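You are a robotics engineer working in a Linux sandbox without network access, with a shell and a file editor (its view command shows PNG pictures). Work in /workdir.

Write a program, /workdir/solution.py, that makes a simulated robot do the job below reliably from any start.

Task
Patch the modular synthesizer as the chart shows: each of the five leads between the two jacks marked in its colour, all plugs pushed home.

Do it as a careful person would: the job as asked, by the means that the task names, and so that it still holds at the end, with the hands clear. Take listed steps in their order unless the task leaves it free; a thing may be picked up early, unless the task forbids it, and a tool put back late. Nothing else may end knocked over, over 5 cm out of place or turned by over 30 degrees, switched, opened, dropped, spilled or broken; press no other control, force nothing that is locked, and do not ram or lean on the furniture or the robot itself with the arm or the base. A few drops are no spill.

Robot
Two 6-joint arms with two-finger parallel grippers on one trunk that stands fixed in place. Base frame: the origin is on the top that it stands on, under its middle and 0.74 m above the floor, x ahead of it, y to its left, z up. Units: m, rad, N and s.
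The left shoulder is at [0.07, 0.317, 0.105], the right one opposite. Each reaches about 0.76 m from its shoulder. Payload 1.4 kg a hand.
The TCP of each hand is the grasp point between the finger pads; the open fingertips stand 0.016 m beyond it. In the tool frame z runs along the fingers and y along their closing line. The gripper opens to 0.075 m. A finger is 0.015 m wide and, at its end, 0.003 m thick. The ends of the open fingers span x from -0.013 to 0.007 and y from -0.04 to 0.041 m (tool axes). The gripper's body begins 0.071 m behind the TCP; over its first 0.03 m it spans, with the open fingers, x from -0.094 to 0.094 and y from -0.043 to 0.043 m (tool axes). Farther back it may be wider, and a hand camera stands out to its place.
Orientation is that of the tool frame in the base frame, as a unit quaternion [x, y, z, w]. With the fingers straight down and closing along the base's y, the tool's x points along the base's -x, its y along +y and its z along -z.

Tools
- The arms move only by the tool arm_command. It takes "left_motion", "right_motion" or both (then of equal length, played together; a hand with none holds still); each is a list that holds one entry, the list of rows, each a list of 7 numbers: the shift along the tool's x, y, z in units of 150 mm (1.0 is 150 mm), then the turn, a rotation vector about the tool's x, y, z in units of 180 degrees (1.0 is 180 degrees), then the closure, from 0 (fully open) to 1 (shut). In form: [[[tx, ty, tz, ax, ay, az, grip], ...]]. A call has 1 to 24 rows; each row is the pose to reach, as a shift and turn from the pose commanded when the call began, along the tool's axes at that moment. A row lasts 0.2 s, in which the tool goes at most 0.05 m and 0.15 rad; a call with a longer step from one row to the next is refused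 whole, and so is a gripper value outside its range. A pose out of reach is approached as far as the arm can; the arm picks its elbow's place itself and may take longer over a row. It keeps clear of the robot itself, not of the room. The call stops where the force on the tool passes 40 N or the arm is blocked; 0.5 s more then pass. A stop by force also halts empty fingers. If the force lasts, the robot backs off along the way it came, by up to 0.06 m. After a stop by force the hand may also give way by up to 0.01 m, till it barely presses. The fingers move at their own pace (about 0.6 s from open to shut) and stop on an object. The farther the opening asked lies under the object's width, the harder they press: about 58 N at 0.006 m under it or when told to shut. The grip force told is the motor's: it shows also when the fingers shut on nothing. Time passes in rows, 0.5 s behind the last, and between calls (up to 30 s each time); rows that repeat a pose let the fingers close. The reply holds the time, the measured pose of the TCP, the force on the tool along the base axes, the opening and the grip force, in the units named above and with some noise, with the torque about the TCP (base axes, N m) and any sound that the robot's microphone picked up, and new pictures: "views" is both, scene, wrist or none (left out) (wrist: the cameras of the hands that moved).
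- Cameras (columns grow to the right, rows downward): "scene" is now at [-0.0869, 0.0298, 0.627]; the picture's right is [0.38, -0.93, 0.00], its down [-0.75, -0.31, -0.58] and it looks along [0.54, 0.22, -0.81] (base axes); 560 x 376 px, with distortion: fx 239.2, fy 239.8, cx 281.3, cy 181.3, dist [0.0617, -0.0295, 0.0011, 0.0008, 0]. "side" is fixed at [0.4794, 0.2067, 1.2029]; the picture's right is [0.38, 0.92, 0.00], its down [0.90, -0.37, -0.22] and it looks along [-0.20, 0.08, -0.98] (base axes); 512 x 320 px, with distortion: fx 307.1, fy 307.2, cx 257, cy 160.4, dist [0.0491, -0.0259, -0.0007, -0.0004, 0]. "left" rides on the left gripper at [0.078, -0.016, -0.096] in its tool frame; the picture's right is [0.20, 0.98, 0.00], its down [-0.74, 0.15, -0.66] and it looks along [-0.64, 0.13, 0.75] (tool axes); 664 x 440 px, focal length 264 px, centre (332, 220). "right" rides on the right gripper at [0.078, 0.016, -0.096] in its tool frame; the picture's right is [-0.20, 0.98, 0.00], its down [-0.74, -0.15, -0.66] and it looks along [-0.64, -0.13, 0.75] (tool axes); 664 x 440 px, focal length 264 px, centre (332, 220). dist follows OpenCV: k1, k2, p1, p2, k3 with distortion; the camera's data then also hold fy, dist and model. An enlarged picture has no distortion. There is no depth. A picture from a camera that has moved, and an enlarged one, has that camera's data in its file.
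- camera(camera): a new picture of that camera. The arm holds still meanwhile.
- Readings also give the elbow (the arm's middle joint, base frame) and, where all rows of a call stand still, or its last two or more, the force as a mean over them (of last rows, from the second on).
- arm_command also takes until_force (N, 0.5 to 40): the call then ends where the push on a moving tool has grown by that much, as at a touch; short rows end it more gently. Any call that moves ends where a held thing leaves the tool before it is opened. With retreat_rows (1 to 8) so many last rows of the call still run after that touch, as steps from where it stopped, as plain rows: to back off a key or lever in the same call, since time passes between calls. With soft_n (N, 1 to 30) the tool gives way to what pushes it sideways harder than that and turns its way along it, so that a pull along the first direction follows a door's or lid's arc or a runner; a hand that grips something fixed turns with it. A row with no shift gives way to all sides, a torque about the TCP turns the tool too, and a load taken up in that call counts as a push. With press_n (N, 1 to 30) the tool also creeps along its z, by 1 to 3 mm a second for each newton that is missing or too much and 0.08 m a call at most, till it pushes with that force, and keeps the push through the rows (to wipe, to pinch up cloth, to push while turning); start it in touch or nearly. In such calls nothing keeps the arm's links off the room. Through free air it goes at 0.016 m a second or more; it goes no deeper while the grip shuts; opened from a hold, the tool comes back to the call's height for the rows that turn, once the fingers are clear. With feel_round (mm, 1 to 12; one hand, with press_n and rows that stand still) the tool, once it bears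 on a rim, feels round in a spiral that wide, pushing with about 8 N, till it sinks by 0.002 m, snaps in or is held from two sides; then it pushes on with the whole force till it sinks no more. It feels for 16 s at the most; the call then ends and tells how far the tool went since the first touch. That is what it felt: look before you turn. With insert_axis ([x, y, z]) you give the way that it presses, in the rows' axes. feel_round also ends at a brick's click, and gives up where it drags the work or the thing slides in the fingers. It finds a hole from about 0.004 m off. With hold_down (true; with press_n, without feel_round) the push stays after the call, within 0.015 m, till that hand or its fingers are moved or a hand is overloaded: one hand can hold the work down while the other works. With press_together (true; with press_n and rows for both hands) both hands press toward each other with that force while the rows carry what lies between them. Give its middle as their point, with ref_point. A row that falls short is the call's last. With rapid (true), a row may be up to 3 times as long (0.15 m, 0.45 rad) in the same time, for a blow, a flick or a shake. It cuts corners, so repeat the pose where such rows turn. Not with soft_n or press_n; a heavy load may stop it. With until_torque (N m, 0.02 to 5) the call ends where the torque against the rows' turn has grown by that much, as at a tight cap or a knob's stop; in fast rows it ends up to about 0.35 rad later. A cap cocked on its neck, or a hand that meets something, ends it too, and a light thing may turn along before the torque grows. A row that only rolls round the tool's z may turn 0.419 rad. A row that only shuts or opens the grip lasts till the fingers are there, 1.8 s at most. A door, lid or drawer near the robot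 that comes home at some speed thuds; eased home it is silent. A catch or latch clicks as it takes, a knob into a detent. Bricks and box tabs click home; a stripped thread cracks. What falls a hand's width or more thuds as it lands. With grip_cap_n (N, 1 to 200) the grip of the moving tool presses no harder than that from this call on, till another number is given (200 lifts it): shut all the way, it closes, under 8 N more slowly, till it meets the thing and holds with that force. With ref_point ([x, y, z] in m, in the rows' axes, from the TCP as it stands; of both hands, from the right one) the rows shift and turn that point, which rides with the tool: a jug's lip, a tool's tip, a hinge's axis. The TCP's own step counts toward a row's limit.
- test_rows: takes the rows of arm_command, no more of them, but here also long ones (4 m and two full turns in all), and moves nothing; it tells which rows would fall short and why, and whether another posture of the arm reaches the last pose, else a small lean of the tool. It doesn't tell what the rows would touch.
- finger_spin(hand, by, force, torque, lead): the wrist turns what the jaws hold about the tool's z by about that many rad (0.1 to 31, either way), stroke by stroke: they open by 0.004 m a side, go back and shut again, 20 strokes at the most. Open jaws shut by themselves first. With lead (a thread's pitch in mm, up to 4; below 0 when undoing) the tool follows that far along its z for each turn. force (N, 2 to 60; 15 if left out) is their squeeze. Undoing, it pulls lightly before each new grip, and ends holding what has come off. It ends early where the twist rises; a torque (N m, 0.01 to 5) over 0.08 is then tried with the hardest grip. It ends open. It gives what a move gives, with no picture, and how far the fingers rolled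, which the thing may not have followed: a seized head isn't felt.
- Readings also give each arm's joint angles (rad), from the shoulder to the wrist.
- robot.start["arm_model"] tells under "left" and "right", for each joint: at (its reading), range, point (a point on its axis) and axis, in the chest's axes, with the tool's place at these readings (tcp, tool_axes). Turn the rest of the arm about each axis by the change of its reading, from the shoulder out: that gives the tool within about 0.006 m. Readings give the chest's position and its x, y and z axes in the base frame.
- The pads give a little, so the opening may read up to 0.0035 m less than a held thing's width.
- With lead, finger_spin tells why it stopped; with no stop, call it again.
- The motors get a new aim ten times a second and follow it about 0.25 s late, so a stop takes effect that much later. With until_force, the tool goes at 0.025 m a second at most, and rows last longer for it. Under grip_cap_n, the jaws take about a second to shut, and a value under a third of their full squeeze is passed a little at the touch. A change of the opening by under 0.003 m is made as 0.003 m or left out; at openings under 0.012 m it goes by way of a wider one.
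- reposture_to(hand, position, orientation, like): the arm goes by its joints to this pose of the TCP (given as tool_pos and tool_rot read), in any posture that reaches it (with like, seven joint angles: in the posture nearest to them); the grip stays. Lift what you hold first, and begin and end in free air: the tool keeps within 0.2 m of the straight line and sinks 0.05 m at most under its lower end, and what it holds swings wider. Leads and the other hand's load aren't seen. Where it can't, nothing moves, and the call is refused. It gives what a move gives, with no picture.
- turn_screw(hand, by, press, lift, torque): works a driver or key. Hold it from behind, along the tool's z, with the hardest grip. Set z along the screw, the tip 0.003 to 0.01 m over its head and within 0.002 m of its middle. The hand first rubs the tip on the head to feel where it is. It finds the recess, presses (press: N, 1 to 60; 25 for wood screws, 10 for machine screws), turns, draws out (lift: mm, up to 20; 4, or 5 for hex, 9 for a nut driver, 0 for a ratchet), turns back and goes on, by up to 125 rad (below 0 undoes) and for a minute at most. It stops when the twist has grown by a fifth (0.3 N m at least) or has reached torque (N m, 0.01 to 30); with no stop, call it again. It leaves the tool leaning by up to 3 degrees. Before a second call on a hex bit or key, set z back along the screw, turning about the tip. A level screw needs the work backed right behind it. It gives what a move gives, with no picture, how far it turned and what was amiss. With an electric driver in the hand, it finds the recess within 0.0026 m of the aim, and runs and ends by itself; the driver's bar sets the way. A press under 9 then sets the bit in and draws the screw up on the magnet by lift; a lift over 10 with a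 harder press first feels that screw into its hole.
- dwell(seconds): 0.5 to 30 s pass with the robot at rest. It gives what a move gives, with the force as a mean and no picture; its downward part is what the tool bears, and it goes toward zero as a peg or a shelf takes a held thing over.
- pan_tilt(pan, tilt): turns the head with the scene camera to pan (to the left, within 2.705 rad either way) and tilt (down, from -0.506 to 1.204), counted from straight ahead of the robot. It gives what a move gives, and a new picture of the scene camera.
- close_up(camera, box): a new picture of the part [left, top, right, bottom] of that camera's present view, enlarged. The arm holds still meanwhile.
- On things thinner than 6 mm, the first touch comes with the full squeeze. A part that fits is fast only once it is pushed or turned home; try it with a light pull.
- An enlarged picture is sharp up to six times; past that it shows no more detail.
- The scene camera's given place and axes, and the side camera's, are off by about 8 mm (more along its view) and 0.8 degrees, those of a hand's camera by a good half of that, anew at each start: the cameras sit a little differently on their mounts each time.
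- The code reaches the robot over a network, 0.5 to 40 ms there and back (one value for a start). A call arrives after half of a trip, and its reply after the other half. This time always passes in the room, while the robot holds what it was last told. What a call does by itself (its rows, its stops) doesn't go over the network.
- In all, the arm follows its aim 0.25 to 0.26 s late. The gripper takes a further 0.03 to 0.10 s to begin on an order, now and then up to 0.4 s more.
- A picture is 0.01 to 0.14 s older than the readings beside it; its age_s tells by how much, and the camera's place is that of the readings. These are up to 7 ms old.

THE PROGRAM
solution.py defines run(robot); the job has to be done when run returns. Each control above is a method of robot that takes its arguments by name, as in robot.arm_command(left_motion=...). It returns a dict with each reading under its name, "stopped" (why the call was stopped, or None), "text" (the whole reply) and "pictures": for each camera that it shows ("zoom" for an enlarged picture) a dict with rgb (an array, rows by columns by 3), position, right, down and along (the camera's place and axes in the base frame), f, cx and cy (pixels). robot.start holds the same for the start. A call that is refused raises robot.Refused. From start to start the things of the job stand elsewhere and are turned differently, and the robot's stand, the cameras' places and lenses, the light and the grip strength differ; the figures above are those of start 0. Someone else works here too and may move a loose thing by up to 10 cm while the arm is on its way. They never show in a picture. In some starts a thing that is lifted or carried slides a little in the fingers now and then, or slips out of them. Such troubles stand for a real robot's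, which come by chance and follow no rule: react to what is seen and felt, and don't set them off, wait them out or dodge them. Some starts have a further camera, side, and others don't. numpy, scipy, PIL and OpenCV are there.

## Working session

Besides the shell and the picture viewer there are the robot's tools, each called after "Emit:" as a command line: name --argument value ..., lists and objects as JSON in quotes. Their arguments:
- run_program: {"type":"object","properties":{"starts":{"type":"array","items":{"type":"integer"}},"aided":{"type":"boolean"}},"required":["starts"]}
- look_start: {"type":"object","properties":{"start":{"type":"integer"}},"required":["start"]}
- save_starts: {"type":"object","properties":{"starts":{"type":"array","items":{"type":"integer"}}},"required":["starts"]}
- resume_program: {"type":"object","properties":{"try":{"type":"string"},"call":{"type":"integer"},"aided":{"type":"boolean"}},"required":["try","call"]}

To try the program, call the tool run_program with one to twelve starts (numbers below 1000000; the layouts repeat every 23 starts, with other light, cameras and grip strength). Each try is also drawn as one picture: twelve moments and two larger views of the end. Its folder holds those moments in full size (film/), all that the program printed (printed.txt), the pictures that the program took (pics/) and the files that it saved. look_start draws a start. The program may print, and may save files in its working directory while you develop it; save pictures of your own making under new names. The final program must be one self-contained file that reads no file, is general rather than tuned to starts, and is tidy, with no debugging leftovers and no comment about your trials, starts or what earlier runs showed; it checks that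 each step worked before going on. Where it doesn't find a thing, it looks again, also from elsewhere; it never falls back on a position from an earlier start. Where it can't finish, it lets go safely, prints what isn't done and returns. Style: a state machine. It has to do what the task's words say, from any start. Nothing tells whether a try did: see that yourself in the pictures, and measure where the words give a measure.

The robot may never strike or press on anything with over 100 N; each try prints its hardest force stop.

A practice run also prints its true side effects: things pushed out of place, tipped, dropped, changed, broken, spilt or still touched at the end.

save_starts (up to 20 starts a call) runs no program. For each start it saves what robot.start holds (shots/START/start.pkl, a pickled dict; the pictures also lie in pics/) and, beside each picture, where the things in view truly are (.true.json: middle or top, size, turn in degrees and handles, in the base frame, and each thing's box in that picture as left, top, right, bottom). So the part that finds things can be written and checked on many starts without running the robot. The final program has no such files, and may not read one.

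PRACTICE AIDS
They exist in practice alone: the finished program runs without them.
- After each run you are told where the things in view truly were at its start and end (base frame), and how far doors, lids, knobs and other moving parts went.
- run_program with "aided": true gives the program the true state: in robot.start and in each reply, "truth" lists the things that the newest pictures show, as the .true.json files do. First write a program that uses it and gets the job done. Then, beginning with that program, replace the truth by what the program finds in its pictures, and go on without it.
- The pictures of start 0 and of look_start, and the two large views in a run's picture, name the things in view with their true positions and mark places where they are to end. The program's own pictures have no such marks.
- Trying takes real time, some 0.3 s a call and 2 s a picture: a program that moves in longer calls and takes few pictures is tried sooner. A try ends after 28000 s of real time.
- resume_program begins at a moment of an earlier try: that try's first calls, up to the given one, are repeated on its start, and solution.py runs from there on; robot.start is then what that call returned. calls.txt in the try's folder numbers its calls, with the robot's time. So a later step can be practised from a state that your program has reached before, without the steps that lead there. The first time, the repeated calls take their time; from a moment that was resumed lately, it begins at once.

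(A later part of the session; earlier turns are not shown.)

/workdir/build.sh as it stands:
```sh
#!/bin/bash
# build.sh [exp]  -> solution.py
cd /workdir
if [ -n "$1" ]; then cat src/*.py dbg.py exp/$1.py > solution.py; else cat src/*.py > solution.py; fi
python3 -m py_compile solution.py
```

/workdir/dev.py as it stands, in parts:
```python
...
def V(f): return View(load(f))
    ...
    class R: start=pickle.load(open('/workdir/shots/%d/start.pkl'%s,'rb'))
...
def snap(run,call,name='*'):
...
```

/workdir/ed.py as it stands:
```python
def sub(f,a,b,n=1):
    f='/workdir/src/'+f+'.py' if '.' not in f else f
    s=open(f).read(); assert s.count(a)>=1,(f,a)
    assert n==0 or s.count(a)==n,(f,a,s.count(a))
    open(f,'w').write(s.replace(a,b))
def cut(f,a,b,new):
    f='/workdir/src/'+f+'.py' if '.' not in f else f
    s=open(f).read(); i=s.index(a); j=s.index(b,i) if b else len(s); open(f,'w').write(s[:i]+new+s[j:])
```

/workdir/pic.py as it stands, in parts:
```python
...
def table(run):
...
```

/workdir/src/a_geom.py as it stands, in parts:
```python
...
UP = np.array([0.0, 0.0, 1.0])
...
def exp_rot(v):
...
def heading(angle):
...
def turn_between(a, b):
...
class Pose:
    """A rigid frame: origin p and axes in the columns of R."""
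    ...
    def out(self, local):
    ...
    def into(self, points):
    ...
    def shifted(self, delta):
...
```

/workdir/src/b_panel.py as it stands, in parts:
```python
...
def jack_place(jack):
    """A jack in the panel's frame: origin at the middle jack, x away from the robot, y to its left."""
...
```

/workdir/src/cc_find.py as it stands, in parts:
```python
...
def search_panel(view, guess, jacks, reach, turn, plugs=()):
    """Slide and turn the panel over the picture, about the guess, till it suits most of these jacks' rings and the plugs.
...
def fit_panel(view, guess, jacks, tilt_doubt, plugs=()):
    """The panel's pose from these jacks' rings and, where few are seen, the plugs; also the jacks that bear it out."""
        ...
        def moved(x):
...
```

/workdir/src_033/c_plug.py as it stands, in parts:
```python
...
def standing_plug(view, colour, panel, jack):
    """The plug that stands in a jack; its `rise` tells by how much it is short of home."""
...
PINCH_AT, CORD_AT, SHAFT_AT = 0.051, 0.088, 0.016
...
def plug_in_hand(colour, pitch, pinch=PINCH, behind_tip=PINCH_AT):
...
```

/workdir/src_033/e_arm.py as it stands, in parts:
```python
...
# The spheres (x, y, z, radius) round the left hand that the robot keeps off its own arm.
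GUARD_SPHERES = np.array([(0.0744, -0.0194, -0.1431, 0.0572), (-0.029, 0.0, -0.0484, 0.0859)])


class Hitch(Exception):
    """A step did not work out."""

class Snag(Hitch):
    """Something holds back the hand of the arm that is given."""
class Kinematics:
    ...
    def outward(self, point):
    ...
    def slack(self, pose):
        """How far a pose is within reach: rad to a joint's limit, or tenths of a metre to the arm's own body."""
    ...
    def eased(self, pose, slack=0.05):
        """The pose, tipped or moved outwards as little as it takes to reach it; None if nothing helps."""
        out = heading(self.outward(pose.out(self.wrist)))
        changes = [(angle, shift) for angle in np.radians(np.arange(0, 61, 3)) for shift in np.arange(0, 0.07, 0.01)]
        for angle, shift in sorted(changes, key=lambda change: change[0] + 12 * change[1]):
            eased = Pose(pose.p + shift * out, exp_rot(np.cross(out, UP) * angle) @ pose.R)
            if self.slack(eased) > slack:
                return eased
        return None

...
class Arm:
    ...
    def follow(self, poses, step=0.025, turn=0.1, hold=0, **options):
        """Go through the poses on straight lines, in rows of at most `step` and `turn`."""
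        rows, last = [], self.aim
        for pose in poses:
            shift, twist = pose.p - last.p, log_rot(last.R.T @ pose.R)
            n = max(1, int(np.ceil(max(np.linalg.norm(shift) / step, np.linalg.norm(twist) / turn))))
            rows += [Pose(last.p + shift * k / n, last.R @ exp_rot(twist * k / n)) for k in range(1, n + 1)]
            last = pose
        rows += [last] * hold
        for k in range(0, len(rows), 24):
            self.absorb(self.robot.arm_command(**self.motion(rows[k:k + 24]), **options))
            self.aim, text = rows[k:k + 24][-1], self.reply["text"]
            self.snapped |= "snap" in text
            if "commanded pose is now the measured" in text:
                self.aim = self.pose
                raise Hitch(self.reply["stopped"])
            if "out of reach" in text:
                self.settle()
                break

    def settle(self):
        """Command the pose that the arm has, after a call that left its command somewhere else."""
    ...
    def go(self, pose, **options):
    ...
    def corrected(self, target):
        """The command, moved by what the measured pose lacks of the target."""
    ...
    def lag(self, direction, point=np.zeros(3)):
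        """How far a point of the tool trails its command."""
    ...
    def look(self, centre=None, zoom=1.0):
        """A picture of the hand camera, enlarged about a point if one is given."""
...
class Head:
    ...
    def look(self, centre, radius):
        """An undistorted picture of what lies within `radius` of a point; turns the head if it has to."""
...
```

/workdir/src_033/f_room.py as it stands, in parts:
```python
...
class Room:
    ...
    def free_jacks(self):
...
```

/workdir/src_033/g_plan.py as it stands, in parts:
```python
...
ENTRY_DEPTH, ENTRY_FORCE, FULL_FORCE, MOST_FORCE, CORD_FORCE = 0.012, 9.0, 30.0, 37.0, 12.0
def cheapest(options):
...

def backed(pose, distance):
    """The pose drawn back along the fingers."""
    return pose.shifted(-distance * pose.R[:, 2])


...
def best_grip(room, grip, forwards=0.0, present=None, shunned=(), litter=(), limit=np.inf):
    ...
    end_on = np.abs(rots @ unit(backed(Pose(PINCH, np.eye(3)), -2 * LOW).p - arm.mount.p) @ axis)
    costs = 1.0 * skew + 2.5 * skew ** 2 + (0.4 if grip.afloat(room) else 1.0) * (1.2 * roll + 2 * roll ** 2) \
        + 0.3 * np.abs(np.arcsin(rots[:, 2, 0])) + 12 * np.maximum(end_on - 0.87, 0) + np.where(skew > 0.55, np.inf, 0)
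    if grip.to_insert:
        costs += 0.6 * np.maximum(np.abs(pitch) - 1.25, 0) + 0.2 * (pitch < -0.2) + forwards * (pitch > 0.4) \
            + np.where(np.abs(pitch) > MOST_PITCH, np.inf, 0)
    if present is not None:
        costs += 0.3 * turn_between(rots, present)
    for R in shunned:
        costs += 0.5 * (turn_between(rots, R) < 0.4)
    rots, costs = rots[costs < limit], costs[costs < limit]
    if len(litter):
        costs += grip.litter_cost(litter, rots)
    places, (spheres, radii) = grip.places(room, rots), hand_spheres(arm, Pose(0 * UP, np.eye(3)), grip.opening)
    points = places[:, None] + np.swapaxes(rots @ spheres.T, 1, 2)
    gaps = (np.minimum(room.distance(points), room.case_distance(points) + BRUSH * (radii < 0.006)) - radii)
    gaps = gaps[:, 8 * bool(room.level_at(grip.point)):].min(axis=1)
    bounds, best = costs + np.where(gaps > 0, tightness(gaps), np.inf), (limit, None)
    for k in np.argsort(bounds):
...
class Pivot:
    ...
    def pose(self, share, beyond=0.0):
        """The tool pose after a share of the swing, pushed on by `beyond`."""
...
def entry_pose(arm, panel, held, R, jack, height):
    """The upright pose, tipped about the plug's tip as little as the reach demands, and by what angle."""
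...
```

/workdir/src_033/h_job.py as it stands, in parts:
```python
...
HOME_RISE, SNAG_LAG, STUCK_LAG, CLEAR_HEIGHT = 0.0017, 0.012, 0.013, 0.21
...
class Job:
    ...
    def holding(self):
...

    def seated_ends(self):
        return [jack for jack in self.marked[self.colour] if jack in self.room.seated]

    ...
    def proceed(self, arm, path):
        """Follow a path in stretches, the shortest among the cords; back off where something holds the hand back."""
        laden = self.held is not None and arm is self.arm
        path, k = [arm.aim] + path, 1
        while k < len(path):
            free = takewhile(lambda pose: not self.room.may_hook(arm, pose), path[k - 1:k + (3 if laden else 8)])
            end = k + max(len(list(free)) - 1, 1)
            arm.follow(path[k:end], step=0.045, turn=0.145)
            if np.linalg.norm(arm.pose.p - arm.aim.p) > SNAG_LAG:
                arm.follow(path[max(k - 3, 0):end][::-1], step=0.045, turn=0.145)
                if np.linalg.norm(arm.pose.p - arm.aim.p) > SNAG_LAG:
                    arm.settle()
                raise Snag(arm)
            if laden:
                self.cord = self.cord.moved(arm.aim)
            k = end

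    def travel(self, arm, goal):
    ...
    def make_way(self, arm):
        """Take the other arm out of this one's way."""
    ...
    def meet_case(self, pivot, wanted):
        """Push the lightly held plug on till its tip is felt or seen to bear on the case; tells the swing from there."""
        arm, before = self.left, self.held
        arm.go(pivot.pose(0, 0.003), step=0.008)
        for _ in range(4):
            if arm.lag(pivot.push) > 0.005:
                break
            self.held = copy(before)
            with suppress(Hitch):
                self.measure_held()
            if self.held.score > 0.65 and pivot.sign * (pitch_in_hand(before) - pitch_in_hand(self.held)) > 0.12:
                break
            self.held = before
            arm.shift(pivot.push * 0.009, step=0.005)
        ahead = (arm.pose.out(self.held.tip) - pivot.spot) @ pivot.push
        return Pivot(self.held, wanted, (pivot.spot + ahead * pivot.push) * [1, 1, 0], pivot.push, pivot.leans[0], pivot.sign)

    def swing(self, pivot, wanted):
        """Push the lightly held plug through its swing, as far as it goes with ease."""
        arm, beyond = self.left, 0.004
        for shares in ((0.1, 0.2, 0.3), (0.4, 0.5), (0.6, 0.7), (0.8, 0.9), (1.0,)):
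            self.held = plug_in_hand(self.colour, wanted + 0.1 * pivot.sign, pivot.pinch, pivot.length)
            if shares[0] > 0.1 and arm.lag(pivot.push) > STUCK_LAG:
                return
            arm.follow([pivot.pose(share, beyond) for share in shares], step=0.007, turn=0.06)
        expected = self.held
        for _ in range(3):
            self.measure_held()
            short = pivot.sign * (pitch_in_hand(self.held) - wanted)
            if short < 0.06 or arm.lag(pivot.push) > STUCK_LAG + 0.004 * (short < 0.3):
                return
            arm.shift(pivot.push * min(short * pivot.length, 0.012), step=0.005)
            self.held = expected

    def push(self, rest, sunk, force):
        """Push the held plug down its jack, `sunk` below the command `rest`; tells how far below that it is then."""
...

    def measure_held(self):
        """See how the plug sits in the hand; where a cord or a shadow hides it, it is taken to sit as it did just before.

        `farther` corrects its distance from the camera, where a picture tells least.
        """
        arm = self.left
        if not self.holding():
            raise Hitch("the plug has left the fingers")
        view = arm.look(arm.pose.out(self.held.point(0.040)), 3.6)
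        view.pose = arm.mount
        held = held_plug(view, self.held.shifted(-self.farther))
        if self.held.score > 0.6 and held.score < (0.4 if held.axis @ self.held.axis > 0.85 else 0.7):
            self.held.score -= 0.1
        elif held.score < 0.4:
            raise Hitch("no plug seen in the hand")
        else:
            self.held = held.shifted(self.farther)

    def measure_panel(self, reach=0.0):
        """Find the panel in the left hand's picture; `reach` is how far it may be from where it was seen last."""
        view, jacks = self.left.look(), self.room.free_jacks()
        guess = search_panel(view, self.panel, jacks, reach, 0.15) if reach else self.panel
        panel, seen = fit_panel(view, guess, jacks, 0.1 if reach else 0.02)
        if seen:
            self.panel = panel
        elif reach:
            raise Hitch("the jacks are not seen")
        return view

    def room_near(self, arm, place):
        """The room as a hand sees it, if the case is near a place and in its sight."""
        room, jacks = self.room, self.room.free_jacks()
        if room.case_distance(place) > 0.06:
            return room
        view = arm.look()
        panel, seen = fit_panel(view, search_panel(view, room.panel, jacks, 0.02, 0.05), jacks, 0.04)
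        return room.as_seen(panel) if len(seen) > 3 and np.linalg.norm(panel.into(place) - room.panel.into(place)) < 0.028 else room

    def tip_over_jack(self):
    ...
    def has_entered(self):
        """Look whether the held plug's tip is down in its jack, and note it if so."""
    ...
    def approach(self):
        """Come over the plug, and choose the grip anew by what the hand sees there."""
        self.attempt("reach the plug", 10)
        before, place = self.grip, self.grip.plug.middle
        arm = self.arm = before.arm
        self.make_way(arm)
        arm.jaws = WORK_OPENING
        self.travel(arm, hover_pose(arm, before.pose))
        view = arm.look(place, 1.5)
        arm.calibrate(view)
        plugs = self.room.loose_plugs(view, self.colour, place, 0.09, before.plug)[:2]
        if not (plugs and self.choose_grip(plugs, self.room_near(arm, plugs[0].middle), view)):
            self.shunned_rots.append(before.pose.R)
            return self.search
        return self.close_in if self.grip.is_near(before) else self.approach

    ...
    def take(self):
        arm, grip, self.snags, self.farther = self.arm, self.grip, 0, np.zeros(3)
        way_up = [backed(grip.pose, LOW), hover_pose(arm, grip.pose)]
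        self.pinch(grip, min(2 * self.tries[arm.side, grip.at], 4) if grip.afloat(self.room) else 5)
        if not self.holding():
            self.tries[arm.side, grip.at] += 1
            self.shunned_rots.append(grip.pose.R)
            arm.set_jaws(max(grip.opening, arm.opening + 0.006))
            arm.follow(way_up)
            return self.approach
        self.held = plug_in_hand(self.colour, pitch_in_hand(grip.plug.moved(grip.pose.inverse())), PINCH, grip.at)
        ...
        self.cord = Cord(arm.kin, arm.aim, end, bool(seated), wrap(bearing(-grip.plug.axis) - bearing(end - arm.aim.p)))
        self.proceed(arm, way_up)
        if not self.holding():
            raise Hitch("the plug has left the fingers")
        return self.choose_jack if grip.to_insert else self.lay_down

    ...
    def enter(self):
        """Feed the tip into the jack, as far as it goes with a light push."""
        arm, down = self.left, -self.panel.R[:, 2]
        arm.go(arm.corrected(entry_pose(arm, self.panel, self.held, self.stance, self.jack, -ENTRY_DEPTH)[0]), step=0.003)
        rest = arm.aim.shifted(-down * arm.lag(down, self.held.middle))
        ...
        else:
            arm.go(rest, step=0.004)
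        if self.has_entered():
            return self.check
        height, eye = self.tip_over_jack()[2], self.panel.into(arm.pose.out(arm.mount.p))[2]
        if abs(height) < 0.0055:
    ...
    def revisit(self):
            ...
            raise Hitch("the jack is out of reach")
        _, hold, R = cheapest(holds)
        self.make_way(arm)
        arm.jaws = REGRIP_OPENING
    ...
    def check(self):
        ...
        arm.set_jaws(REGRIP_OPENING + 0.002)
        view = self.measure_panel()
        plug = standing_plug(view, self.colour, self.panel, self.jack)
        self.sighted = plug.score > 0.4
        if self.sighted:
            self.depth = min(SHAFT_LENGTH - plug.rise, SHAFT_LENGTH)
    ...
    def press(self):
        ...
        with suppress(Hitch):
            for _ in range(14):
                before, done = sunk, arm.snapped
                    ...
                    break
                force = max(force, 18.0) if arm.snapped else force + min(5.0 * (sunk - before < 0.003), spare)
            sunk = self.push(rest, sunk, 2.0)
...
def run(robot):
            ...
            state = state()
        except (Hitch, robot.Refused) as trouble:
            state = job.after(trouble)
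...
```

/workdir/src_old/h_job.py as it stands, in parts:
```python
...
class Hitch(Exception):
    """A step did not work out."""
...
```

```bash
cd /workdir; cat > t36.py <<'E'
exec(open('dev.py').read())
import re,os
from pic import table
from multiprocessing import Pool
def one(a):
    run,call,name,f=a
    j=snap(run,call,name); room=j.room; v=V(f)
    plugs=[(k,room.seated[k]) for k in j.home]; jacks=room.free_jacks()
    t=time.process_time()
    g=search_panel(v,room.panel,jacks,0.025,0.15,plugs); p,s=fit_panel(v,g,jacks,0.1,plugs); t=time.process_time()-t
    g0=search_panel(v,room.panel,jacks,0.025,0.15); p0,s0=fit_panel(v,g0,jacks,0.1)
    g1=search_panel(v,room.panel,[],0.025,0.15,plugs); p1,s1=fit_panel(v,g1,[],0.1,plugs)
    J=jack_place(j.jack); e=lambda q:(p.into(q.out(J))-J)*1e3
    tilt=lambda q: np.degrees(np.arccos(min(1,q.R[:,2]@p.R[:,2])))
    return '%s %4d %-8s home%d rings%d all%d plugs%d | old %s %.1f | plugs %s %.1f cpu%.1f'%(run[-2:],call,name,len(plugs),len(s0),len(s),len(s1),e(p0).round(1),tilt(p0),e(p1).round(1),tilt(p1),t)
jobs=[]
for run in sys.argv[1:]:
    T=table(run)
    for f in sorted(glob.glob('runs/%s/state_*'%run),key=lambda f:int(f.split('state_')[1].split('_')[0])):
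        call,name=f.split('state_')[1][:-4].split('_',1); call=int(call)
        if name in('revisit','take_aim') and len(snap(run,call,name).home)>=5:
            pic=next(p for k,p in T if k>call and p.endswith('left.png'))
            jobs.append((run,call,name,pic))
with Pool(4) as P: print('\n'.join(P.map(one,jobs)))
E
nproc; OMP_NUM_THREADS=1 python3 t36.py 033_start14 033_start4 033_start19 033_start13 033_start8 033_start10
```

```text
2
14 1016 take_aim home5 rings4 all4 plugs0 | old [ 0. -0. -0.] 0.0 | plugs [-19.5 -17.1  -0.2] 1.0 cpu0.6
14 1306 take_aim home6 rings5 all5 plugs1 | old [ 0. -0. -0.] 0.0 | plugs [ 0.6  0.1 -0.3] 2.0 cpu0.7
14 1420 take_aim home7 rings3 all3 plugs1 | old [-0. -0.  0.] 0.0 | plugs [-0.4 -1.3 -1.4] 1.5 cpu0.8
14 1519 take_aim home8 rings3 all4 plugs4 | old [ 0.2 -0.3  0.3] 1.0 | plugs [-0.2 -0.3 -0.2] 1.8 cpu0.9
14 1637 take_aim home9 rings3 all3 plugs1 | old [-0.  0. -0.] 0.0 | plugs [ 1.2 -0.6  1.5] 2.2 cpu0.9
14 1713 revisit  home9 rings2 all8 plugs7 | old [ 1.6 -0.  -5.7] 1.8 | plugs [ 0.2 -0.2 -0.3] 0.3 cpu1.5
14 1733 revisit  home9 rings2 all9 plugs7 | old [ 1.5 -0.  -5.8] 1.8 | plugs [ 0.4 -0.3 -0.6] 0.5 cpu1.5
14 1757 revisit  home9 rings0 all8 plugs7 | old [-20.9 -13.   -3.2] 3.0 | plugs [ 0.5 -0.4 -0.7] 0.6 cpu1.5
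14 1781 revisit  home9 rings2 all8 plugs7 | old [ 1.5 -0.2 -5.3] 1.6 | plugs [ 0.2 -0.1 -0.2] 0.2 cpu1.6
14 1805 revisit  home9 rings1 all8 plugs7 | old [-2.3  5.1 -2.8] 2.8 | plugs [ 0.4 -0.3 -0.5] 0.5 cpu1.5
14 1879 revisit  home9 rings2 all10 plugs8 | old [ 3.8  3.6 -5.1] 2.2 | plugs [ 0.2 -0.1  0. ] 0.5 cpu1.3
14 1933 revisit  home9 rings1 all10 plugs8 | old [-1.8  5.1 -2.2] 2.6 | plugs [-0.6  0.5  1.1] 0.2 cpu1.6
14 2012 revisit  home9 rings3 all3 plugs8 | old [ 0.1  0.1 -0.2] 0.1 | plugs [-0.1  0.4  0.7] 0.4 cpu1.0
t4  614 take_aim home5 rings2 all2 plugs0 | old [-0.  0.  0.] 0.0 | plugs [-32.5 -33.5 -10.7] 3.0 cpu0.6
t4  699 take_aim home6 rings5 all5 plugs3 | old [ 0. -0. -0.] 0.0 | plugs [1.  0.6 1.8] 3.8 cpu0.7
t4  833 take_aim home7 rings3 all3 plugs3 | old [-0. -0.  0.] 0.0 | plugs [1.8 0.4 3.1] 3.1 cpu0.8
t4 1142 take_aim home7 rings2 all4 plugs2 | old [-0.2  0.4  0.8] 2.1 | plugs [0.9 0.2 1.4] 3.0 cpu0.9
t4 1249 take_aim home8 rings5 all5 plugs1 | old [0. 0. 0.] 0.0 | plugs [ 3.6  3.6 -4.9] 3.4 cpu0.9
t4 1530 take_aim home9 rings3 all3 plugs1 | old [ 0.  0. -0.] 0.0 | plugs [ 7.4  0.6 -7.2] 2.2 cpu1.0
19  669 take_aim home5 rings4 all4 plugs0 | old [ 0. -0. -0.] 0.0 | plugs [-14.5 -17.3  -5. ] 3.6 cpu0.6
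19  768 take_aim home6 rings6 all6 plugs4 | old [ 0.  0. -0.] 0.0 | plugs [-0.  -0.1 -0.1] 0.2 cpu0.8
19  984 take_aim home7 rings3 all3 plugs2 | old [-0. -0.  0.] 0.0 | plugs [ 0.5  0.9 -1.9] 3.1 cpu0.8
19 1076 take_aim home8 rings3 all3 plugs4 | old [ 0. -0.  0.] 0.0 | plugs [-0.8  0.  -1.3] 2.7 cpu0.9
19 1170 take_aim home9 rings4 all4 plugs2 | old [-0.  0.  0.] 0.0 | plugs [-0.4  0.7  2. ] 2.4 cpu1.0
13  833 take_aim home5 rings4 all4 plugs2 | old [ 0. -0. -0.] 0.0 | plugs [-2.6  4.6 -6.3] 0.9 cpu0.7
13  928 take_aim home6 rings5 all5 plugs1 | old [ 0. -0.  0.] 0.0 | plugs [-1.7 -3.1 -5. ] 1.6 cpu0.8
13 1086 take_aim home7 rings3 all3 plugs1 | old [0. 0. 0.] 0.0 | plugs [-5.  -1.4 -6.3] 1.3 cpu0.8
13 1201 take_aim home8 rings4 all4 plugs5 | old [-0.  0. -0.] 0.0 | plugs [-0.6  0.1 -0.2] 0.7 cpu0.9
13 1369 take_aim home9 rings2 all3 plugs1 | old [ 0.1 -0.   0.2] 0.9 | plugs [-0.8 -0.7 -4.2] 2.1 cpu1.1
t8  713 take_aim home5 rings5 all5 plugs0 | old [ 0. -0.  0.] 0.0 | plugs [-4.9 -4.7  7. ] 0.5 cpu0.6
t8  809 take_aim home6 rings5 all5 plugs2 | old [0. 0. 0.] 0.0 | plugs [1.7 2.3 4.5] 1.8 cpu0.7
t8  947 take_aim home7 rings3 all3 plugs1 | old [-0. -0. -0.] 0.0 | plugs [4.2 1.3 6.2] 0.8 cpu0.8
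t8 1067 take_aim home8 rings4 all4 plugs4 | old [ 0. -0.  0.] 0.0 | plugs [ 0.3 -0.2  0.6] 0.6 cpu0.9
t8 1194 take_aim home9 rings2 all5 plugs3 | old [ 0.4 -0.1  1. ] 1.5 | plugs [0.4 0.4 1.1] 1.4 cpu1.2
10  611 take_aim home5 rings4 all4 plugs0 | old [ 0.  0. -0.] 0.0 | plugs [-28.1 -23.2   3.9] 2.3 cpu0.6
10  887 take_aim home6 rings5 all5 plugs0 | old [-0.  0. -0.] 0.0 | plugs [-4.9 -9.8  5.3] 3.7 cpu0.7
10 1090 take_aim home7 rings3 all3 plugs1 | old [ 0.  0. -0.] 0.0 | plugs [0.7 1.  4.5] 2.3 cpu0.8
10 1195 take_aim home8 rings4 all4 plugs2 | old [-0.  0. -0.] 0.0 | plugs [ 2.7 -1.3  5.6] 3.1 cpu0.9
10 1301 take_aim home9 rings3 all3 plugs2 | old [-0. -0.  0.] 0.0 | plugs [ 0.2 -0.3  1. ] 1.7 cpu1.0
10 1365 revisit  home9 rings2 all3 plugs1 | old [ 0.2  0.2 -0.5] 0.2 | plugs [-2.5  0.   5.6] 5.1 cpu1.3
```

```bash
cd /workdir; python3 - <<'E'
exec(open('ed.py').read())
sub('e_arm','''                self.aim = self.pose
                raise Hitch(self.reply["stopped"])
''','''                reason = self.reply["stopped"]
                self.settle()
                raise Hitch(reason)
''')
sub('e_arm','''(-0.029, 0.0, -0.0484, 0.0859)])
''','''(-0.029, 0.0, -0.0484, 0.0859)])
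# Changes that may bring a pose within reach, the least first: a tilt and a shift outwards, and a twist.
EASINGS = sorted(product(np.radians(np.arange(0, 61, 3)), np.arange(0, 0.07, 0.01), (0.0, -0.15, 0.15)),
                 key=lambda change: change[0] + 12 * change[1] + 4 * abs(change[2]))
''')
cut('e_arm','''        """The pose, tipped or moved outwards''','''            if self.slack(eased)''','''        """The pose, changed as little as it takes to reach it; None if nothing helps."""
        out = heading(self.outward(pose.out(self.wrist)))
        for tilt, shift, twist in EASINGS:
            eased = Pose(pose.p + shift * out, exp_rot(np.cross(out, UP) * tilt) @ pose.R @ exp_rot(UP * twist))
''')
sub('h_job','''                if np.linalg.norm(arm.pose.p - arm.aim.p) > SNAG_LAG:
                    arm.settle()
                raise Snag(arm)
            if laden:
                self.cord = self.cord.moved(arm.aim)
''','''                arm.settle()
                raise Snag(arm)
            if laden:
                self.cord = self.cord.moved(arm.aim)
                self.check_hold()
''')
sub('h_job','''    def seated_ends(self):''','''    def check_hold(self):
        if not self.holding():
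            raise Hitch("the plug has slipped")

    def seated_ends(self):''')
sub('h_job','''        arm = self.left
        if not self.holding():
            raise Hitch("the plug has left the fingers")
        view =''','''        arm = self.left
        self.check_hold()
        view =''')
sub('h_job','''        self.proceed(arm, way_up)
        if not self.holding():
            raise Hitch("the plug has left the fingers")
''','''        self.proceed(arm, way_up)
''')
sub('h_job','''            if arm.lag(pivot.push) > 0.005:
                break''','''            if arm.lag(pivot.push) > 0.005 or not self.holding():
                break''')
sub('h_job','''            self.held = plug_in_hand(self.colour, wanted + 0.1 * pivot.sign, pivot.pinch, pivot.length)
''','''            self.check_hold()
            self.held = plug_in_hand(self.colour, wanted + 0.1 * pivot.sign, pivot.pinch, pivot.length)
''')
sub('h_job','''        arm = self.arm
        if self.held is not None and self.holding() and self.jack not in self.room.seated:''','''        arm, self.pinch_at = self.arm, CORD_AT
        if self.held is not None and self.holding() and self.jack not in self.room.seated:''')
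cut('h_job','''        """Find the panel in the left hand's picture;''','''    def room_near''','''        """Find the panel in the left hand's picture; `reach` is how far it may be from where it was seen last.

        Gives the picture, and whether it showed the panel.
        """
        view, jacks = self.left.look(), self.room.free_jacks()
        plugs = [(jack, self.room.seated[jack]) for jack in self.home]
        guess = search_panel(view, self.panel, jacks, reach, 0.15, plugs) if reach else self.panel
        panel, seen = fit_panel(view, guess, jacks, 0.1 if reach else 0.02, plugs)
        if seen:
            self.panel = panel
        elif reach:
            raise Hitch("the jacks are not seen")
        return view, bool(seen)

''')
sub('h_job','''        view = self.measure_panel()
        plug = standing_plug(view, self.colour, self.panel, self.jack)
        self.sighted = plug.score > 0.4
''','''        view, seen = self.measure_panel()
        plug = standing_plug(view, self.colour, self.panel, self.jack)
        self.sighted = seen and plug.score > 0.4
''')
sub('h_job','''    def measure_held(self):''','''    def feed(self, force):
        """Ease the command back to where the held plug is; if its tip seems to be in the jack, after a push."""
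        arm, down = self.left, -self.panel.R[:, 2]
        rest = arm.aim.shifted(-down * arm.lag(down, self.held.middle))
        if self.tip_over_jack()[2] < -0.003:
            self.push(rest, self.push(rest, 0.002, force), 1.0)
        else:
            arm.go(rest, step=0.004)

    def measure_held(self):''')
cut('h_job','''        arm, down = self.left, -self.panel.R[:, 2]
        arm.go(arm.corrected(entry_pose''','''        if self.has_entered():
            return self.check
        height''','''        arm = self.left
        arm.go(arm.corrected(entry_pose(arm, self.panel, self.held, self.stance, self.jack, -ENTRY_DEPTH)[0]), step=0.003)
        self.feed(ENTRY_FORCE)
''')
sub('h_job','''        arm.settle()
        return self.check if self.has_entered()''','''        arm.settle()
        self.feed(1.5 * ENTRY_FORCE)
        return self.check if self.has_entered()''')
sub('h_job','for _ in range(14):','for _ in range(16):')
sub('h_job','min(5.0 * (sunk - before < 0.003), spare)','min(5.0 * (sunk - before < 0.003), spare / 2 + 0.5)')
sub('h_job','''        _, hold, R = cheapest(holds)
        self.make_way(arm)''','''        _, hold, R = min(holds, key=lambda option: option[0] + shunning(option[2], self.shunned_rots))
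        self.shunned_rots.append(R)
        self.make_way(arm)''')
sub('g_plan','''    for R in shunned:
        costs += 0.5 * (turn_between(rots, R) < 0.4)
''','''    costs += shunning(rots, shunned)
''')
sub('g_plan','''def backed(pose''','''def shunning(rots, shunned):
    """The cost of orientations that are like those which did not work."""
    return 0.5 * sum(turn_between(rots, R) < 0.4 for R in shunned)


def backed(pose''')
sub('h_job','except (Hitch, robot.Refused) as trouble:','except (Hitch, robot.Refused, ValueError, cv2.error) as trouble:')
E
python3 t35.py 2>&1 | head -30; grep -n "seated\b\|\.home" src/h_job.py | head -40
```

```text
[0.2255 0.0239 0.0769] -3.136755666319668 [0.0961 0.0854 0.0782] 185.99601918172192 -89.22878215437989 [0.2553 0.1752 0.111 ] 0
[0.228 0.018 0.099] 0.034 0.043 st 0.000 w-89
[0.23  0.013 0.123] 0.050 0.060 st 0.000 w-89
[0.231 0.011 0.146] 0.069 0.080 st 0.000 w-88
[0.231 0.01  0.171] 0.089 0.090 st 0.000 w-87
[0.231 0.01  0.196] 0.089 0.089 st 0.000 w-85
[0.23  0.013 0.22 ] 0.085 0.085 st 0.000 w-83
[0.228 0.018 0.245] 0.082 0.082 st 0.000 w-81
[0.226 0.024 0.27 ] 0.079 0.079 st 0.000 w-78
[0.222 0.038 0.265] 0.085 0.085 st 0.000 w-64
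[0.216 0.051 0.26 ] 0.084 0.084 st 0.000 w-49
[0.209 0.063 0.255] 0.083 0.083 st 0.000 w-33
[0.199 0.073 0.25 ] 0.084 0.084 st 0.000 w-15
[0.188 0.082 0.247] 0.086 0.086 st 0.000 w3
[0.176 0.089 0.245] 0.089 0.089 st 0.000 w23
[0.163 0.094 0.243] 0.094 0.094 st 0.000 w42
[0.151 0.097 0.244] 0.100 0.100 st 0.000 w61
[0.138 0.098 0.245] 0.107 0.107 st 0.000 w78
[0.127 0.098 0.248] 0.108 0.109 st 0.000 w93
[0.117 0.096 0.252] 0.098 0.100 st 0.000 w106
[0.108 0.093 0.257] 0.085 0.090 st 0.000 w118
[0.101 0.09  0.263] 0.074 0.082 st 0.000 w129
[0.096 0.085 0.27 ] 0.063 0.074 st 0.003 w138
[0.103 0.077 0.246] 0.062 0.064 st 0.000 w136
[0.107 0.071 0.221] 0.057 0.057 st 0.000 w134
[0.11  0.068 0.196] 0.053 0.053 st 0.000 w133
[0.111 0.067 0.171] 0.050 0.050 st 0.000 w134
[0.11  0.068 0.147] 0.037 0.049 st 0.000 w136
[0.107 0.072 0.123] 0.014 0.049 st 0.000 w139
[0.102 0.077 0.1  ] 0.015 0.035 st 0.000 w143
36:        self.marked, self.whereabouts, self.home = {}, {}, set()
61:        return [jack for jack in self.marked[self.colour] if jack in self.room.seated]
189:        plugs = [(jack, self.room.seated[jack]) for jack in self.home]
215:            self.room.seated[self.jack], self.depth = self.colour, -height
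216:        return self.jack in self.room.seated
302:                 if self.hitches[colour] < MOST_HITCHES and not self.home.issuperset(self.marked[colour])]
308:        self.jack = next((jack for jack in self.seated_ends() if jack not in self.home), None)
363:        seated, self.shunned_rots = self.seated_ends(), []
364:        end = self.room.jack_point(seated[0], PLUG_LENGTH - SHAFT_LENGTH) if seated else grip.plug.point(0.15)
365:        self.cord = Cord(arm.kin, arm.aim, end, bool(seated), wrap(bearing(-grip.plug.axis) - bearing(end - arm.aim.p)))
392:        free = [jack for jack in self.marked[self.colour] if jack not in self.room.seated]
428:        self.panel, height = room.panel, 0.06 if room.seated else 0.035
487:            self.room.seated[self.jack], self.depth = self.colour, 0.009
572:            del room.seated[self.jack]
600:        share = 1.0 if abs(turn) > 0.04 or np.linalg.norm(shift) > 0.012 else 1.8 / (1 + len(room.seated))
602:        room.panel, room.chart = panel, room.chart if self.home else panel * room.panel.inverse() * room.chart
603:        self.home.add(self.jack)
631:        if self.held is not None and self.holding() and self.jack not in self.room.seated:
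661:                room.seated.pop(jack, None)
662:                self.home.discard(jack)
664:                room.seated[jack] = colour
666:                    self.home.discard(jack)
680:            if self.room.seated and self.arm is self.left:
689:            missing = sum(jack not in self.home for jack in jacks)
```

```bash
cd /workdir; ./build.sh full; rm -rf src_034; cp -r src src_034
```

```text
(no output)
```

Emit:
run_program --starts '[23,24,25,26,28,29,30,32]' --aided true

```text
start 23: the program ran to its end; ended at 1164 s after 1222 calls; force stops 0; side effects: ms purple lead is still touched; picture: runs/034_start23/film.png
truly, at the start (base frame, m): red patch lead middle [0.25, 0.752, 0.003]; red patch plug middle [0.289, 0.633, 0.007], turned -169.0 degrees; red patch plug middle [0.249, 0.627, 0.007], turned -169.0 degrees; yellow patch lead middle [0.272, -0.258, 0.003]; yellow patch plug middle [0.257, -0.134, 0.007], turned 0.0 degrees; yellow patch plug middle [0.297, -0.136, 0.007], turned -1.0 degrees; green patch lead middle [0.371, 0.716, 0.003]; green patch plug middle [0.412, 0.597, 0.007], turned -168.0 degrees; green patch plug middle [0.373, 0.591, 0.007], turned -168.0 degrees; blue patch lead middle [0.383, -0.141, 0.003]; blue patch plug middle [0.339, -0.024, 0.007], turned 14.0 degrees; blue patch plug middle [0.378, -0.016, 0.007], turned 15.0 degrees; purple patch lead middle [0.5, -0.245, 0.003]; purple patch plug middle [0.421, -0.148, 0.007], turned -152.0 degrees; purple patch plug middle [0.455, -0.129, 0.007], turned 29.0 degrees; modular synthesizer middle [0.23, 0.317, 0.04], turned -92.0 degrees
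truly, at the end (base frame, m): red patch lead middle [0.176, 0.398, 0.131]; red patch plug middle [0.164, 0.443, 0.074], turned 1.0 degrees; red patch plug middle [0.25, 0.378, 0.074], turned 90.0 degrees; yellow patch lead middle [0.221, 0.386, 0.119]; yellow patch plug middle [0.162, 0.381, 0.074], turned 159.0 degrees; yellow patch plug middle [0.204, 0.318, 0.074], turned -50.0 degrees; green patch lead middle [0.258, 0.26, 0.114]; green patch plug middle [0.206, 0.38, 0.074], turned 60.0 degrees; green patch plug middle [0.243, 0.192, 0.074], turned 110.0 degrees; blue patch lead middle [0.245, 0.181, 0.17]; blue patch plug middle [0.199, 0.194, 0.074], turned -117.0 degrees; blue patch plug middle [0.245, 0.254, 0.074], turned -86.0 degrees; purple patch lead middle [0.134, 0.325, 0.086]; purple patch plug middle [0.16, 0.319, 0.074], turned -125.0 degrees; purple patch plug middle [0.157, 0.258, 0.074], turned 53.0 degrees; modular synthesizer middle [0.23, 0.317, 0.04], turned -92.0 degrees
seated 10 home 10 hitches 2

start 24: the program ran to its end; ended at 993 s after 1004 calls; force stops 0; side effects: ms purple lead is still touched; picture: runs/034_start24/film.png
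truly, at the start (base frame, m): red patch lead middle [0.346, 0.647, 0.003]; red patch plug middle [0.417, 0.544, 0.007], turned -153.0 degrees; red patch plug middle [0.381, 0.527, 0.007], turned -153.0 degrees; yellow patch lead middle [0.288, -0.19, 0.003]; yellow patch plug middle [0.27, -0.066, 0.007], turned 1.0 degrees; yellow patch plug middle [0.31, -0.067, 0.007], turned 1.0 degrees; green patch lead middle [0.438, 0.762, 0.003]; green patch plug middle [0.441, 0.637, 0.007], turned 174.0 degrees; green patch plug middle [0.401, 0.643, 0.007], turned 174.0 degrees; blue patch lead middle [0.391, -0.151, 0.003]; blue patch plug middle [0.419, -0.029, 0.007], turned -20.0 degrees; blue patch plug middle [0.456, -0.044, 0.007], turned -20.0 degrees; purple patch lead middle [0.504, -0.278, 0.002]; purple patch plug middle [0.425, -0.182, 0.007], turned -170.0 degrees; purple patch plug middle [0.459, -0.162, 0.007], turned 29.0 degrees; modular synthesizer middle [0.24, 0.276, 0.04], turned -95.0 degrees
truly, at the end (base frame, m): red patch lead middle [0.236, 0.41, 0.176]; red patch plug middle [0.264, 0.336, 0.074], turned 87.0 degrees; red patch plug middle [0.182, 0.406, 0.074], turned 175.0 degrees; yellow patch lead middle [0.173, 0.354, 0.101]; yellow patch plug middle [0.214, 0.279, 0.074], turned -70.0 degrees; yellow patch plug middle [0.176, 0.344, 0.074], turned 179.0 degrees; green patch lead middle [0.233, 0.256, 0.112]; green patch plug middle [0.22, 0.34, 0.074], turned 59.0 degrees; green patch plug middle [0.247, 0.151, 0.074], turned 75.0 degrees; blue patch lead middle [0.238, 0.161, 0.187]; blue patch plug middle [0.253, 0.213, 0.074], turned -97.0 degrees; blue patch plug middle [0.203, 0.155, 0.074], turned 13.0 degrees; purple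 patch lead middle [0.121, 0.234, 0.096]; purple patch plug middle [0.171, 0.282, 0.074], turned -60.0 degrees; purple patch plug middle [0.165, 0.221, 0.074], turned -109.0 degrees; modular synthesizer middle [0.24, 0.276, 0.04], turned -95.0 degrees
truly, parts that move: middle fret slides from 0 (shut) to 2 (open) mm: 0 at the start, 0 to 0 on the way, 0 at the end
seated 10 home 10 hitches 0

start 25: the program ran to its end; ended at 1062 s after 1104 calls; force stops 0; side effects: none; picture: runs/034_start25/film.png
truly, at the start (base frame, m): red patch lead middle [0.288, 0.696, 0.003]; red patch plug middle [0.3, 0.571, 0.007], turned 178.0 degrees; red patch plug middle [0.26, 0.574, 0.007], turned 178.0 degrees; yellow patch lead middle [0.201, -0.286, 0.003]; yellow patch plug middle [0.252, -0.172, 0.007], turned -31.0 degrees; yellow patch plug middle [0.286, -0.194, 0.007], turned -32.0 degrees; green patch lead middle [0.481, 0.741, 0.003]; green patch plug middle [0.455, 0.617, 0.007], turned 152.0 degrees; green patch plug middle [0.421, 0.637, 0.007], turned 151.0 degrees; blue patch lead middle [0.34, -0.217, 0.003]; blue patch plug middle [0.324, -0.094, 0.007], turned 0.0 degrees; blue patch plug middle [0.364, -0.095, 0.007], turned 0.0 degrees; purple patch lead middle [0.469, -0.289, 0.003]; purple patch plug middle [0.416, -0.175, 0.007], turned 18.0 degrees; purple patch plug middle [0.455, -0.165, 0.007], turned 17.0 degrees; modular synthesizer middle [0.239, 0.204, 0.04], turned -91.0 degrees
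truly, at the end (base frame, m): red patch lead middle [0.2, 0.316, 0.107]; red patch plug middle [0.258, 0.266, 0.074], turned 88.0 degrees; red patch plug middle [0.171, 0.329, 0.074], turned 163.0 degrees; yellow patch lead middle [0.23, 0.273, 0.147]; yellow patch plug middle [0.213, 0.205, 0.074], turned -121.0 degrees; yellow patch plug middle [0.17, 0.267, 0.074], turned 107.0 degrees; green patch lead middle [0.214, 0.168, 0.151]; green patch plug middle [0.214, 0.266, 0.074], turned 64.0 degrees; green patch plug middle [0.255, 0.08, 0.074], turned -2.0 degrees; blue patch lead middle [0.192, 0.12, 0.119]; blue patch plug middle [0.256, 0.142, 0.074], turned -90.0 degrees; blue patch plug middle [0.211, 0.081, 0.074], turned 16.0 degrees; purple patch lead middle [0.222, 0.192, 0.129]; purple patch plug middle [0.169, 0.205, 0.074], turned -130.0 degrees; purple patch plug middle [0.168, 0.143, 0.074], turned -71.0 degrees
seated 10 home 10 hitches 1

start 26: the program ran to its end; ended at 1419 s after 1403 calls; force stops 1, the hardest at 40 N; side effects: none; picture: runs/034_start26/film.png
truly, at the start (base frame, m): red patch lead middle [0.313, 0.777, 0.003]; red patch plug middle [0.297, 0.653, 0.007], turned 165.0 degrees; red patch plug middle [0.259, 0.664, 0.007], turned 166.0 degrees; yellow patch lead middle [0.342, -0.123, 0.009]; yellow patch plug middle [0.36, -0.037, 0.007], turned 22.0 degrees; yellow patch plug middle [0.397, -0.023, 0.007], turned 22.0 degrees; green patch lead middle [0.476, 0.693, 0.003]; green patch plug middle [0.459, 0.57, 0.007], turned 164.0 degrees; green patch plug middle [0.42, 0.581, 0.007], turned 165.0 degrees; blue patch lead middle [0.317, -0.282, 0.003]; blue patch plug middle [0.285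, -0.162, 0.007], turned 96.0 degrees; blue patch plug middle [0.325, -0.157, 0.007], turned 8.0 degrees; purple patch lead middle [0.401, -0.285, 0.003]; purple patch plug middle [0.363, -0.166, 0.007], turned 4.0 degrees; purple patch plug middle [0.403, -0.16, 0.007], turned 11.0 degrees; modular synthesizer middle [0.249, 0.208, 0.04], turned -88.0 degrees
truly, at the end (base frame, m): red patch lead middle [0.219, 0.306, 0.191]; red patch plug middle [0.176, 0.33, 0.074], turned -82.0 degrees; red patch plug middle [0.265, 0.27, 0.074], turned 92.0 degrees; yellow patch lead middle [0.223, 0.282, 0.105]; yellow patch plug middle [0.177, 0.268, 0.074], turned 109.0 degrees; yellow patch plug middle [0.223, 0.207, 0.074], turned -68.0 degrees; green patch lead middle [0.212, 0.167, 0.12]; green patch plug middle [0.221, 0.269, 0.074], turned 61.0 degrees; green patch plug middle [0.27, 0.084, 0.074], turned -32.0 degrees; blue patch lead middle [0.205, 0.129, 0.132]; blue patch plug middle [0.226, 0.083, 0.074], turned -132.0 degrees; blue patch plug middle [0.268, 0.146, 0.074], turned -93.0 degrees; purple patch lead middle [0.175, 0.12, 0.132]; purple patch plug middle [0.179, 0.206, 0.074], turned -176.0 degrees; purple patch plug middle [0.18, 0.144, 0.074], turned -80.0 degrees
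seated 10 home 10 hitches 3

start 28: the program crashed; ended at 2534 s after 2410 calls; force stops 0; side effects: ms purple lead is still touched; picture: runs/034_start28/film.png
truly, at the start (base frame, m): red patch lead middle [0.276, 0.742, 0.003]; red patch plug middle [0.299, 0.619, 0.007], turned -177.0 degrees; red patch plug middle [0.259, 0.618, 0.007], turned -177.0 degrees; yellow patch lead middle [0.291, -0.264, 0.003]; yellow patch plug middle [0.238, -0.15, 0.007], turned 18.0 degrees; yellow patch plug middle [0.277, -0.14, 0.007], turned 17.0 degrees; green patch lead middle [0.446, 0.656, 0.003]; green patch plug middle [0.477, 0.535, 0.007], turned -173.0 degrees; green patch plug middle [0.437, 0.531, 0.007], turned -173.0 degrees; blue patch lead middle [0.361, -0.212, 0.003]; blue patch plug middle [0.323, -0.093, 0.007], turned 10.0 degrees; blue patch plug middle [0.362, -0.087, 0.007], turned 11.0 degrees; purple patch lead middle [0.445, -0.275, 0.003]; purple patch plug middle [0.406, -0.156, 0.007], turned 11.0 degrees; purple patch plug middle [0.445, -0.15, 0.007], turned 10.0 degrees; modular synthesizer middle [0.237, 0.293, 0.04], turned -92.0 degrees
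truly, at the end (base frame, m): red patch lead middle [0.161, 0.437, 0.14]; red patch plug middle [0.123, 0.453, 0.029], turned 138.0 degrees; red patch plug middle [0.213, 0.359, 0.074], turned 92.0 degrees; yellow patch lead middle [0.148, 0.357, 0.066]; yellow patch plug middle [0.115, 0.375, 0.007], turned -24.0 degrees; yellow patch plug middle [0.165, 0.299, 0.074], turned -95.0 degrees; green patch lead middle [0.19, 0.24, 0.118]; green patch plug middle [0.169, 0.361, 0.074], turned 54.0 degrees; green patch plug middle [0.203, 0.173, 0.074], turned 119.0 degrees; blue patch lead middle [0.235, 0.192, 0.117]; blue patch plug middle [0.206, 0.235, 0.074], turned -17.0 degrees; blue patch plug middle [0.159, 0.175, 0.074], turned 7.0 degrees; purple patch lead middle [0.048, 0.241, 0.048]; purple patch plug middle [0.129, 0.194, 0.008], turned 1.0 degrees; purple patch plug middle [0.097, 0.16, 0.007], turned 78.0 degrees; modular synthesizer middle [0.235, 0.295, 0.04], turned -93.0 degrees
Traceback (most recent call last):
  File "solution.py", line 2305, in run
    job=Job(Spy(robot)); drive(job,job.survey,hook=peek,until=lambda j,n: sum(j.hitches.values())>=14 or j.setbacks>12,calls=2400)
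                         ~~~~~^^^^^^^^^^^^^^^^^^^^^^^^^^^^^^^^^^^^^^^^^^^^^^^^^^^^^^^^^^^^^^^^^^^^^^^^^^^^^^^^^^^^^^^^^^^^^^^^^^^^
  File "solution.py", line 2279, in drive
    try: state=state()
               ~~~~~^^
  File "solution.py", line 1831, in approach
    self.travel(arm, hover_pose(arm, before.pose))
    ~~~~~~~~~~~^^^^^^^^^^^^^^^^^^^^^^^^^^^^^^^^^^^
  File "solution.py", line 1593, in travel
    self.proceed(arm, path)
    ~~~~~~~~~~~~^^^^^^^^^^^
  File "solution.py", line 1578, in proceed
    arm.follow(path[k:end], step=0.045, turn=0.145)
    ~~~~~~~~~~^^^^^^^^^^^^^^^^^^^^^^^^^^^^^^^^^^^^^
  File "solution.py", line 2238, in g
    r=f(*a,**k); show(r,*a,**k); return r
  File "solution.py", line 914, in follow
    self.absorb(self.robot.arm_command(**self.motion(rows[k:k + 24]), **options))
                ~~~~~~~~~~~~~~~~~~~~~~^^^^^^^^^^^^^^^^^^^^^^^^^^^^^^^^^^^^^^^^^^
  File "solution.py", line 2228, in f
    if _N[0]>_LIMIT[0]: raise SystemError('call budget')
                        ^^^^^^^^^^^^^^^^^^^^^^^^^^^^^^^^
SystemError: call budget

start 29: the program ran to its end; ended at 1388 s after 1433 calls; force stops 0; side effects: none; picture: runs/034_start29/film.png
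truly, at the start (base frame, m): red patch lead middle [0.278, 0.757, 0.003]; red patch plug middle [0.294, 0.633, 0.007], turned 180.0 degrees; red patch plug middle [0.254, 0.634, 0.007], turned -180.0 degrees; yellow patch lead middle [0.237, -0.307, 0.003]; yellow patch plug middle [0.234, -0.182, 0.007], turned 2.0 degrees; yellow patch plug middle [0.274, -0.188, 0.007], turned -6.0 degrees; green patch lead middle [0.376, 0.661, 0.003]; green patch plug middle [0.406, 0.539, 0.007], turned -174.0 degrees; green patch plug middle [0.366, 0.536, 0.007], turned -173.0 degrees; blue patch lead middle [0.217, -0.185, 0.006]; blue patch plug middle [0.252, -0.066, 0.007], turned -23.0 degrees; blue patch plug middle [0.288, -0.084, 0.007], turned -21.0 degrees; purple patch lead middle [0.353, -0.185, 0.003]; purple patch plug middle [0.367, -0.061, 0.007], turned -14.0 degrees; purple patch plug middle [0.405, -0.072, 0.007], turned -14.0 degrees; modular synthesizer middle [0.229, 0.285, 0.04], turned -86.0 degrees
truly, at the end (base frame, m): red patch lead middle [0.199, 0.393, 0.189]; red patch plug middle [0.15, 0.404, 0.074], turned -46.0 degrees; red patch plug middle [0.242, 0.348, 0.074], turned 95.0 degrees; yellow patch lead middle [0.202, 0.346, 0.103]; yellow patch plug middle [0.154, 0.342, 0.074], turned -123.0 degrees; yellow patch plug middle [0.203, 0.283, 0.074], turned -67.0 degrees; green patch lead middle [0.194, 0.231, 0.144]; green patch plug middle [0.198, 0.345, 0.074], turned 63.0 degrees; green patch plug middle [0.256, 0.163, 0.075], turned -66.0 degrees; blue patch lead middle [0.209, 0.196, 0.192]; blue patch plug middle [0.251, 0.225, 0.074], turned 127.0 degrees; blue patch plug middle [0.212, 0.16, 0.074], turned 54.0 degrees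; purple patch lead middle [0.187, 0.297, 0.106]; purple patch plug middle [0.159, 0.28, 0.074], turned -165.0 degrees; purple patch plug middle [0.164, 0.218, 0.074], turned -25.0 degrees; modular synthesizer middle [0.229, 0.285, 0.04], turned -86.0 degrees
seated 10 home 10 hitches 3

start 30: the program ran to its end; ended at 1149 s after 1179 calls; force stops 0; side effects: none; picture: runs/034_start30/film.png
truly, at the start (base frame, m): red patch lead middle [0.255, 0.749, 0.003]; red patch plug middle [0.299, 0.631, 0.007], turned -167.0 degrees; red patch plug middle [0.259, 0.623, 0.007], turned -167.0 degrees; yellow patch lead middle [0.287, -0.311, 0.003]; yellow patch plug middle [0.268, -0.187, 0.007], turned 1.0 degrees; yellow patch plug middle [0.308, -0.188, 0.007], turned 1.0 degrees; green patch lead middle [0.379, 0.635, 0.003]; green patch plug middle [0.441, 0.527, 0.007], turned -157.0 degrees; green patch plug middle [0.404, 0.512, 0.007], turned -157.0 degrees; blue patch lead middle [0.371, -0.306, 0.003]; blue patch plug middle [0.351, -0.183, 0.007], turned 2.0 degrees; blue patch plug middle [0.391, -0.183, 0.007], turned 2.0 degrees; purple patch lead middle [0.432, -0.246, 0.003]; purple patch plug middle [0.434, -0.121, 0.007], turned -8.0 degrees; purple patch plug middle [0.473, -0.129, 0.007], turned -9.0 degrees; modular synthesizer middle [0.224, 0.198, 0.04], turned -91.0 degrees
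truly, at the end (base frame, m): red patch lead middle [0.182, 0.273, 0.182]; red patch plug middle [0.157, 0.323, 0.074], turned -113.0 degrees; red patch plug middle [0.243, 0.259, 0.074], turned 84.0 degrees; yellow patch lead middle [0.211, 0.27, 0.122]; yellow patch plug middle [0.155, 0.261, 0.074], turned 175.0 degrees; yellow patch plug middle [0.198, 0.198, 0.074], turned -70.0 degrees; green patch lead middle [0.192, 0.166, 0.124]; green patch plug middle [0.199, 0.26, 0.074], turned 33.0 degrees; green patch plug middle [0.239, 0.073, 0.074], turned 49.0 degrees; blue patch lead middle [0.25, 0.066, 0.17]; blue patch plug middle [0.195, 0.074, 0.074], turned -159.0 degrees; blue patch plug middle [0.241, 0.135, 0.074], turned -92.0 degrees; purple patch lead middle [0.178, 0.176, 0.134]; purple patch plug middle [0.153, 0.137, 0.074], turned -79.0 degrees; purple patch plug middle [0.154, 0.199, 0.074], turned -108.0 degrees
seated 10 home 10 hitches 1

start 32: the program ran to its end; ended at 1553 s after 1570 calls; force stops 0; side effects: none; picture: runs/034_start32/film.png
truly, at the start (base frame, m): red patch lead middle [0.242, 0.728, 0.003]; red patch plug middle [0.285, 0.611, 0.007], turned -167.0 degrees; red patch plug middle [0.246, 0.603, 0.007], turned -167.0 degrees; yellow patch lead middle [0.3, -0.201, 0.003]; yellow patch plug middle [0.267, -0.08, 0.007], turned 8.0 degrees; yellow patch plug middle [0.307, -0.076, 0.007], turned 8.0 degrees; green patch lead middle [0.416, 0.731, 0.003]; green patch plug middle [0.379, 0.611, 0.007], turned 155.0 degrees; green patch plug middle [0.343, 0.629, 0.007], turned 156.0 degrees; blue patch lead middle [0.364, -0.245, 0.003]; blue patch plug middle [0.346, -0.122, 0.007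], turned 1.0 degrees; blue patch plug middle [0.386, -0.122, 0.007], turned 1.0 degrees; purple patch lead middle [0.425, -0.289, 0.003]; purple patch plug middle [0.432, -0.164, 0.007], turned -10.0 degrees; purple patch plug middle [0.471, -0.173, 0.007], turned -11.0 degrees; modular synthesizer middle [0.236, 0.28, 0.04], turned -86.0 degrees
truly, at the end (base frame, m): red patch lead middle [0.199, 0.358, 0.179]; red patch plug middle [0.158, 0.398, 0.074], turned -76.0 degrees; red patch plug middle [0.25, 0.342, 0.074], turned 100.0 degrees; yellow patch lead middle [0.14, 0.274, 0.099]; yellow patch plug middle [0.21, 0.277, 0.074], turned -84.0 degrees; yellow patch plug middle [0.162, 0.336, 0.074], turned 156.0 degrees; green patch lead middle [0.211, 0.213, 0.144]; green patch plug middle [0.206, 0.339, 0.074], turned 54.0 degrees; green patch plug middle [0.261, 0.156, 0.074], turned -56.0 degrees; blue patch lead middle [0.219, 0.198, 0.196]; blue patch plug middle [0.258, 0.218, 0.074], turned -159.0 degrees; blue patch plug middle [0.232, 0.215, 0.102], turned -134.0 degrees; purple patch lead middle [0.145, 0.267, 0.179]; purple patch plug middle [0.166, 0.275, 0.074], turned -42.0 degrees; purple patch plug middle [0.17, 0.213, 0.074], turned -87.0 degrees; modular synthesizer middle [0.236, 0.279, 0.04], turned -87.0 degrees
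seated 9 home 9 hitches 12
```

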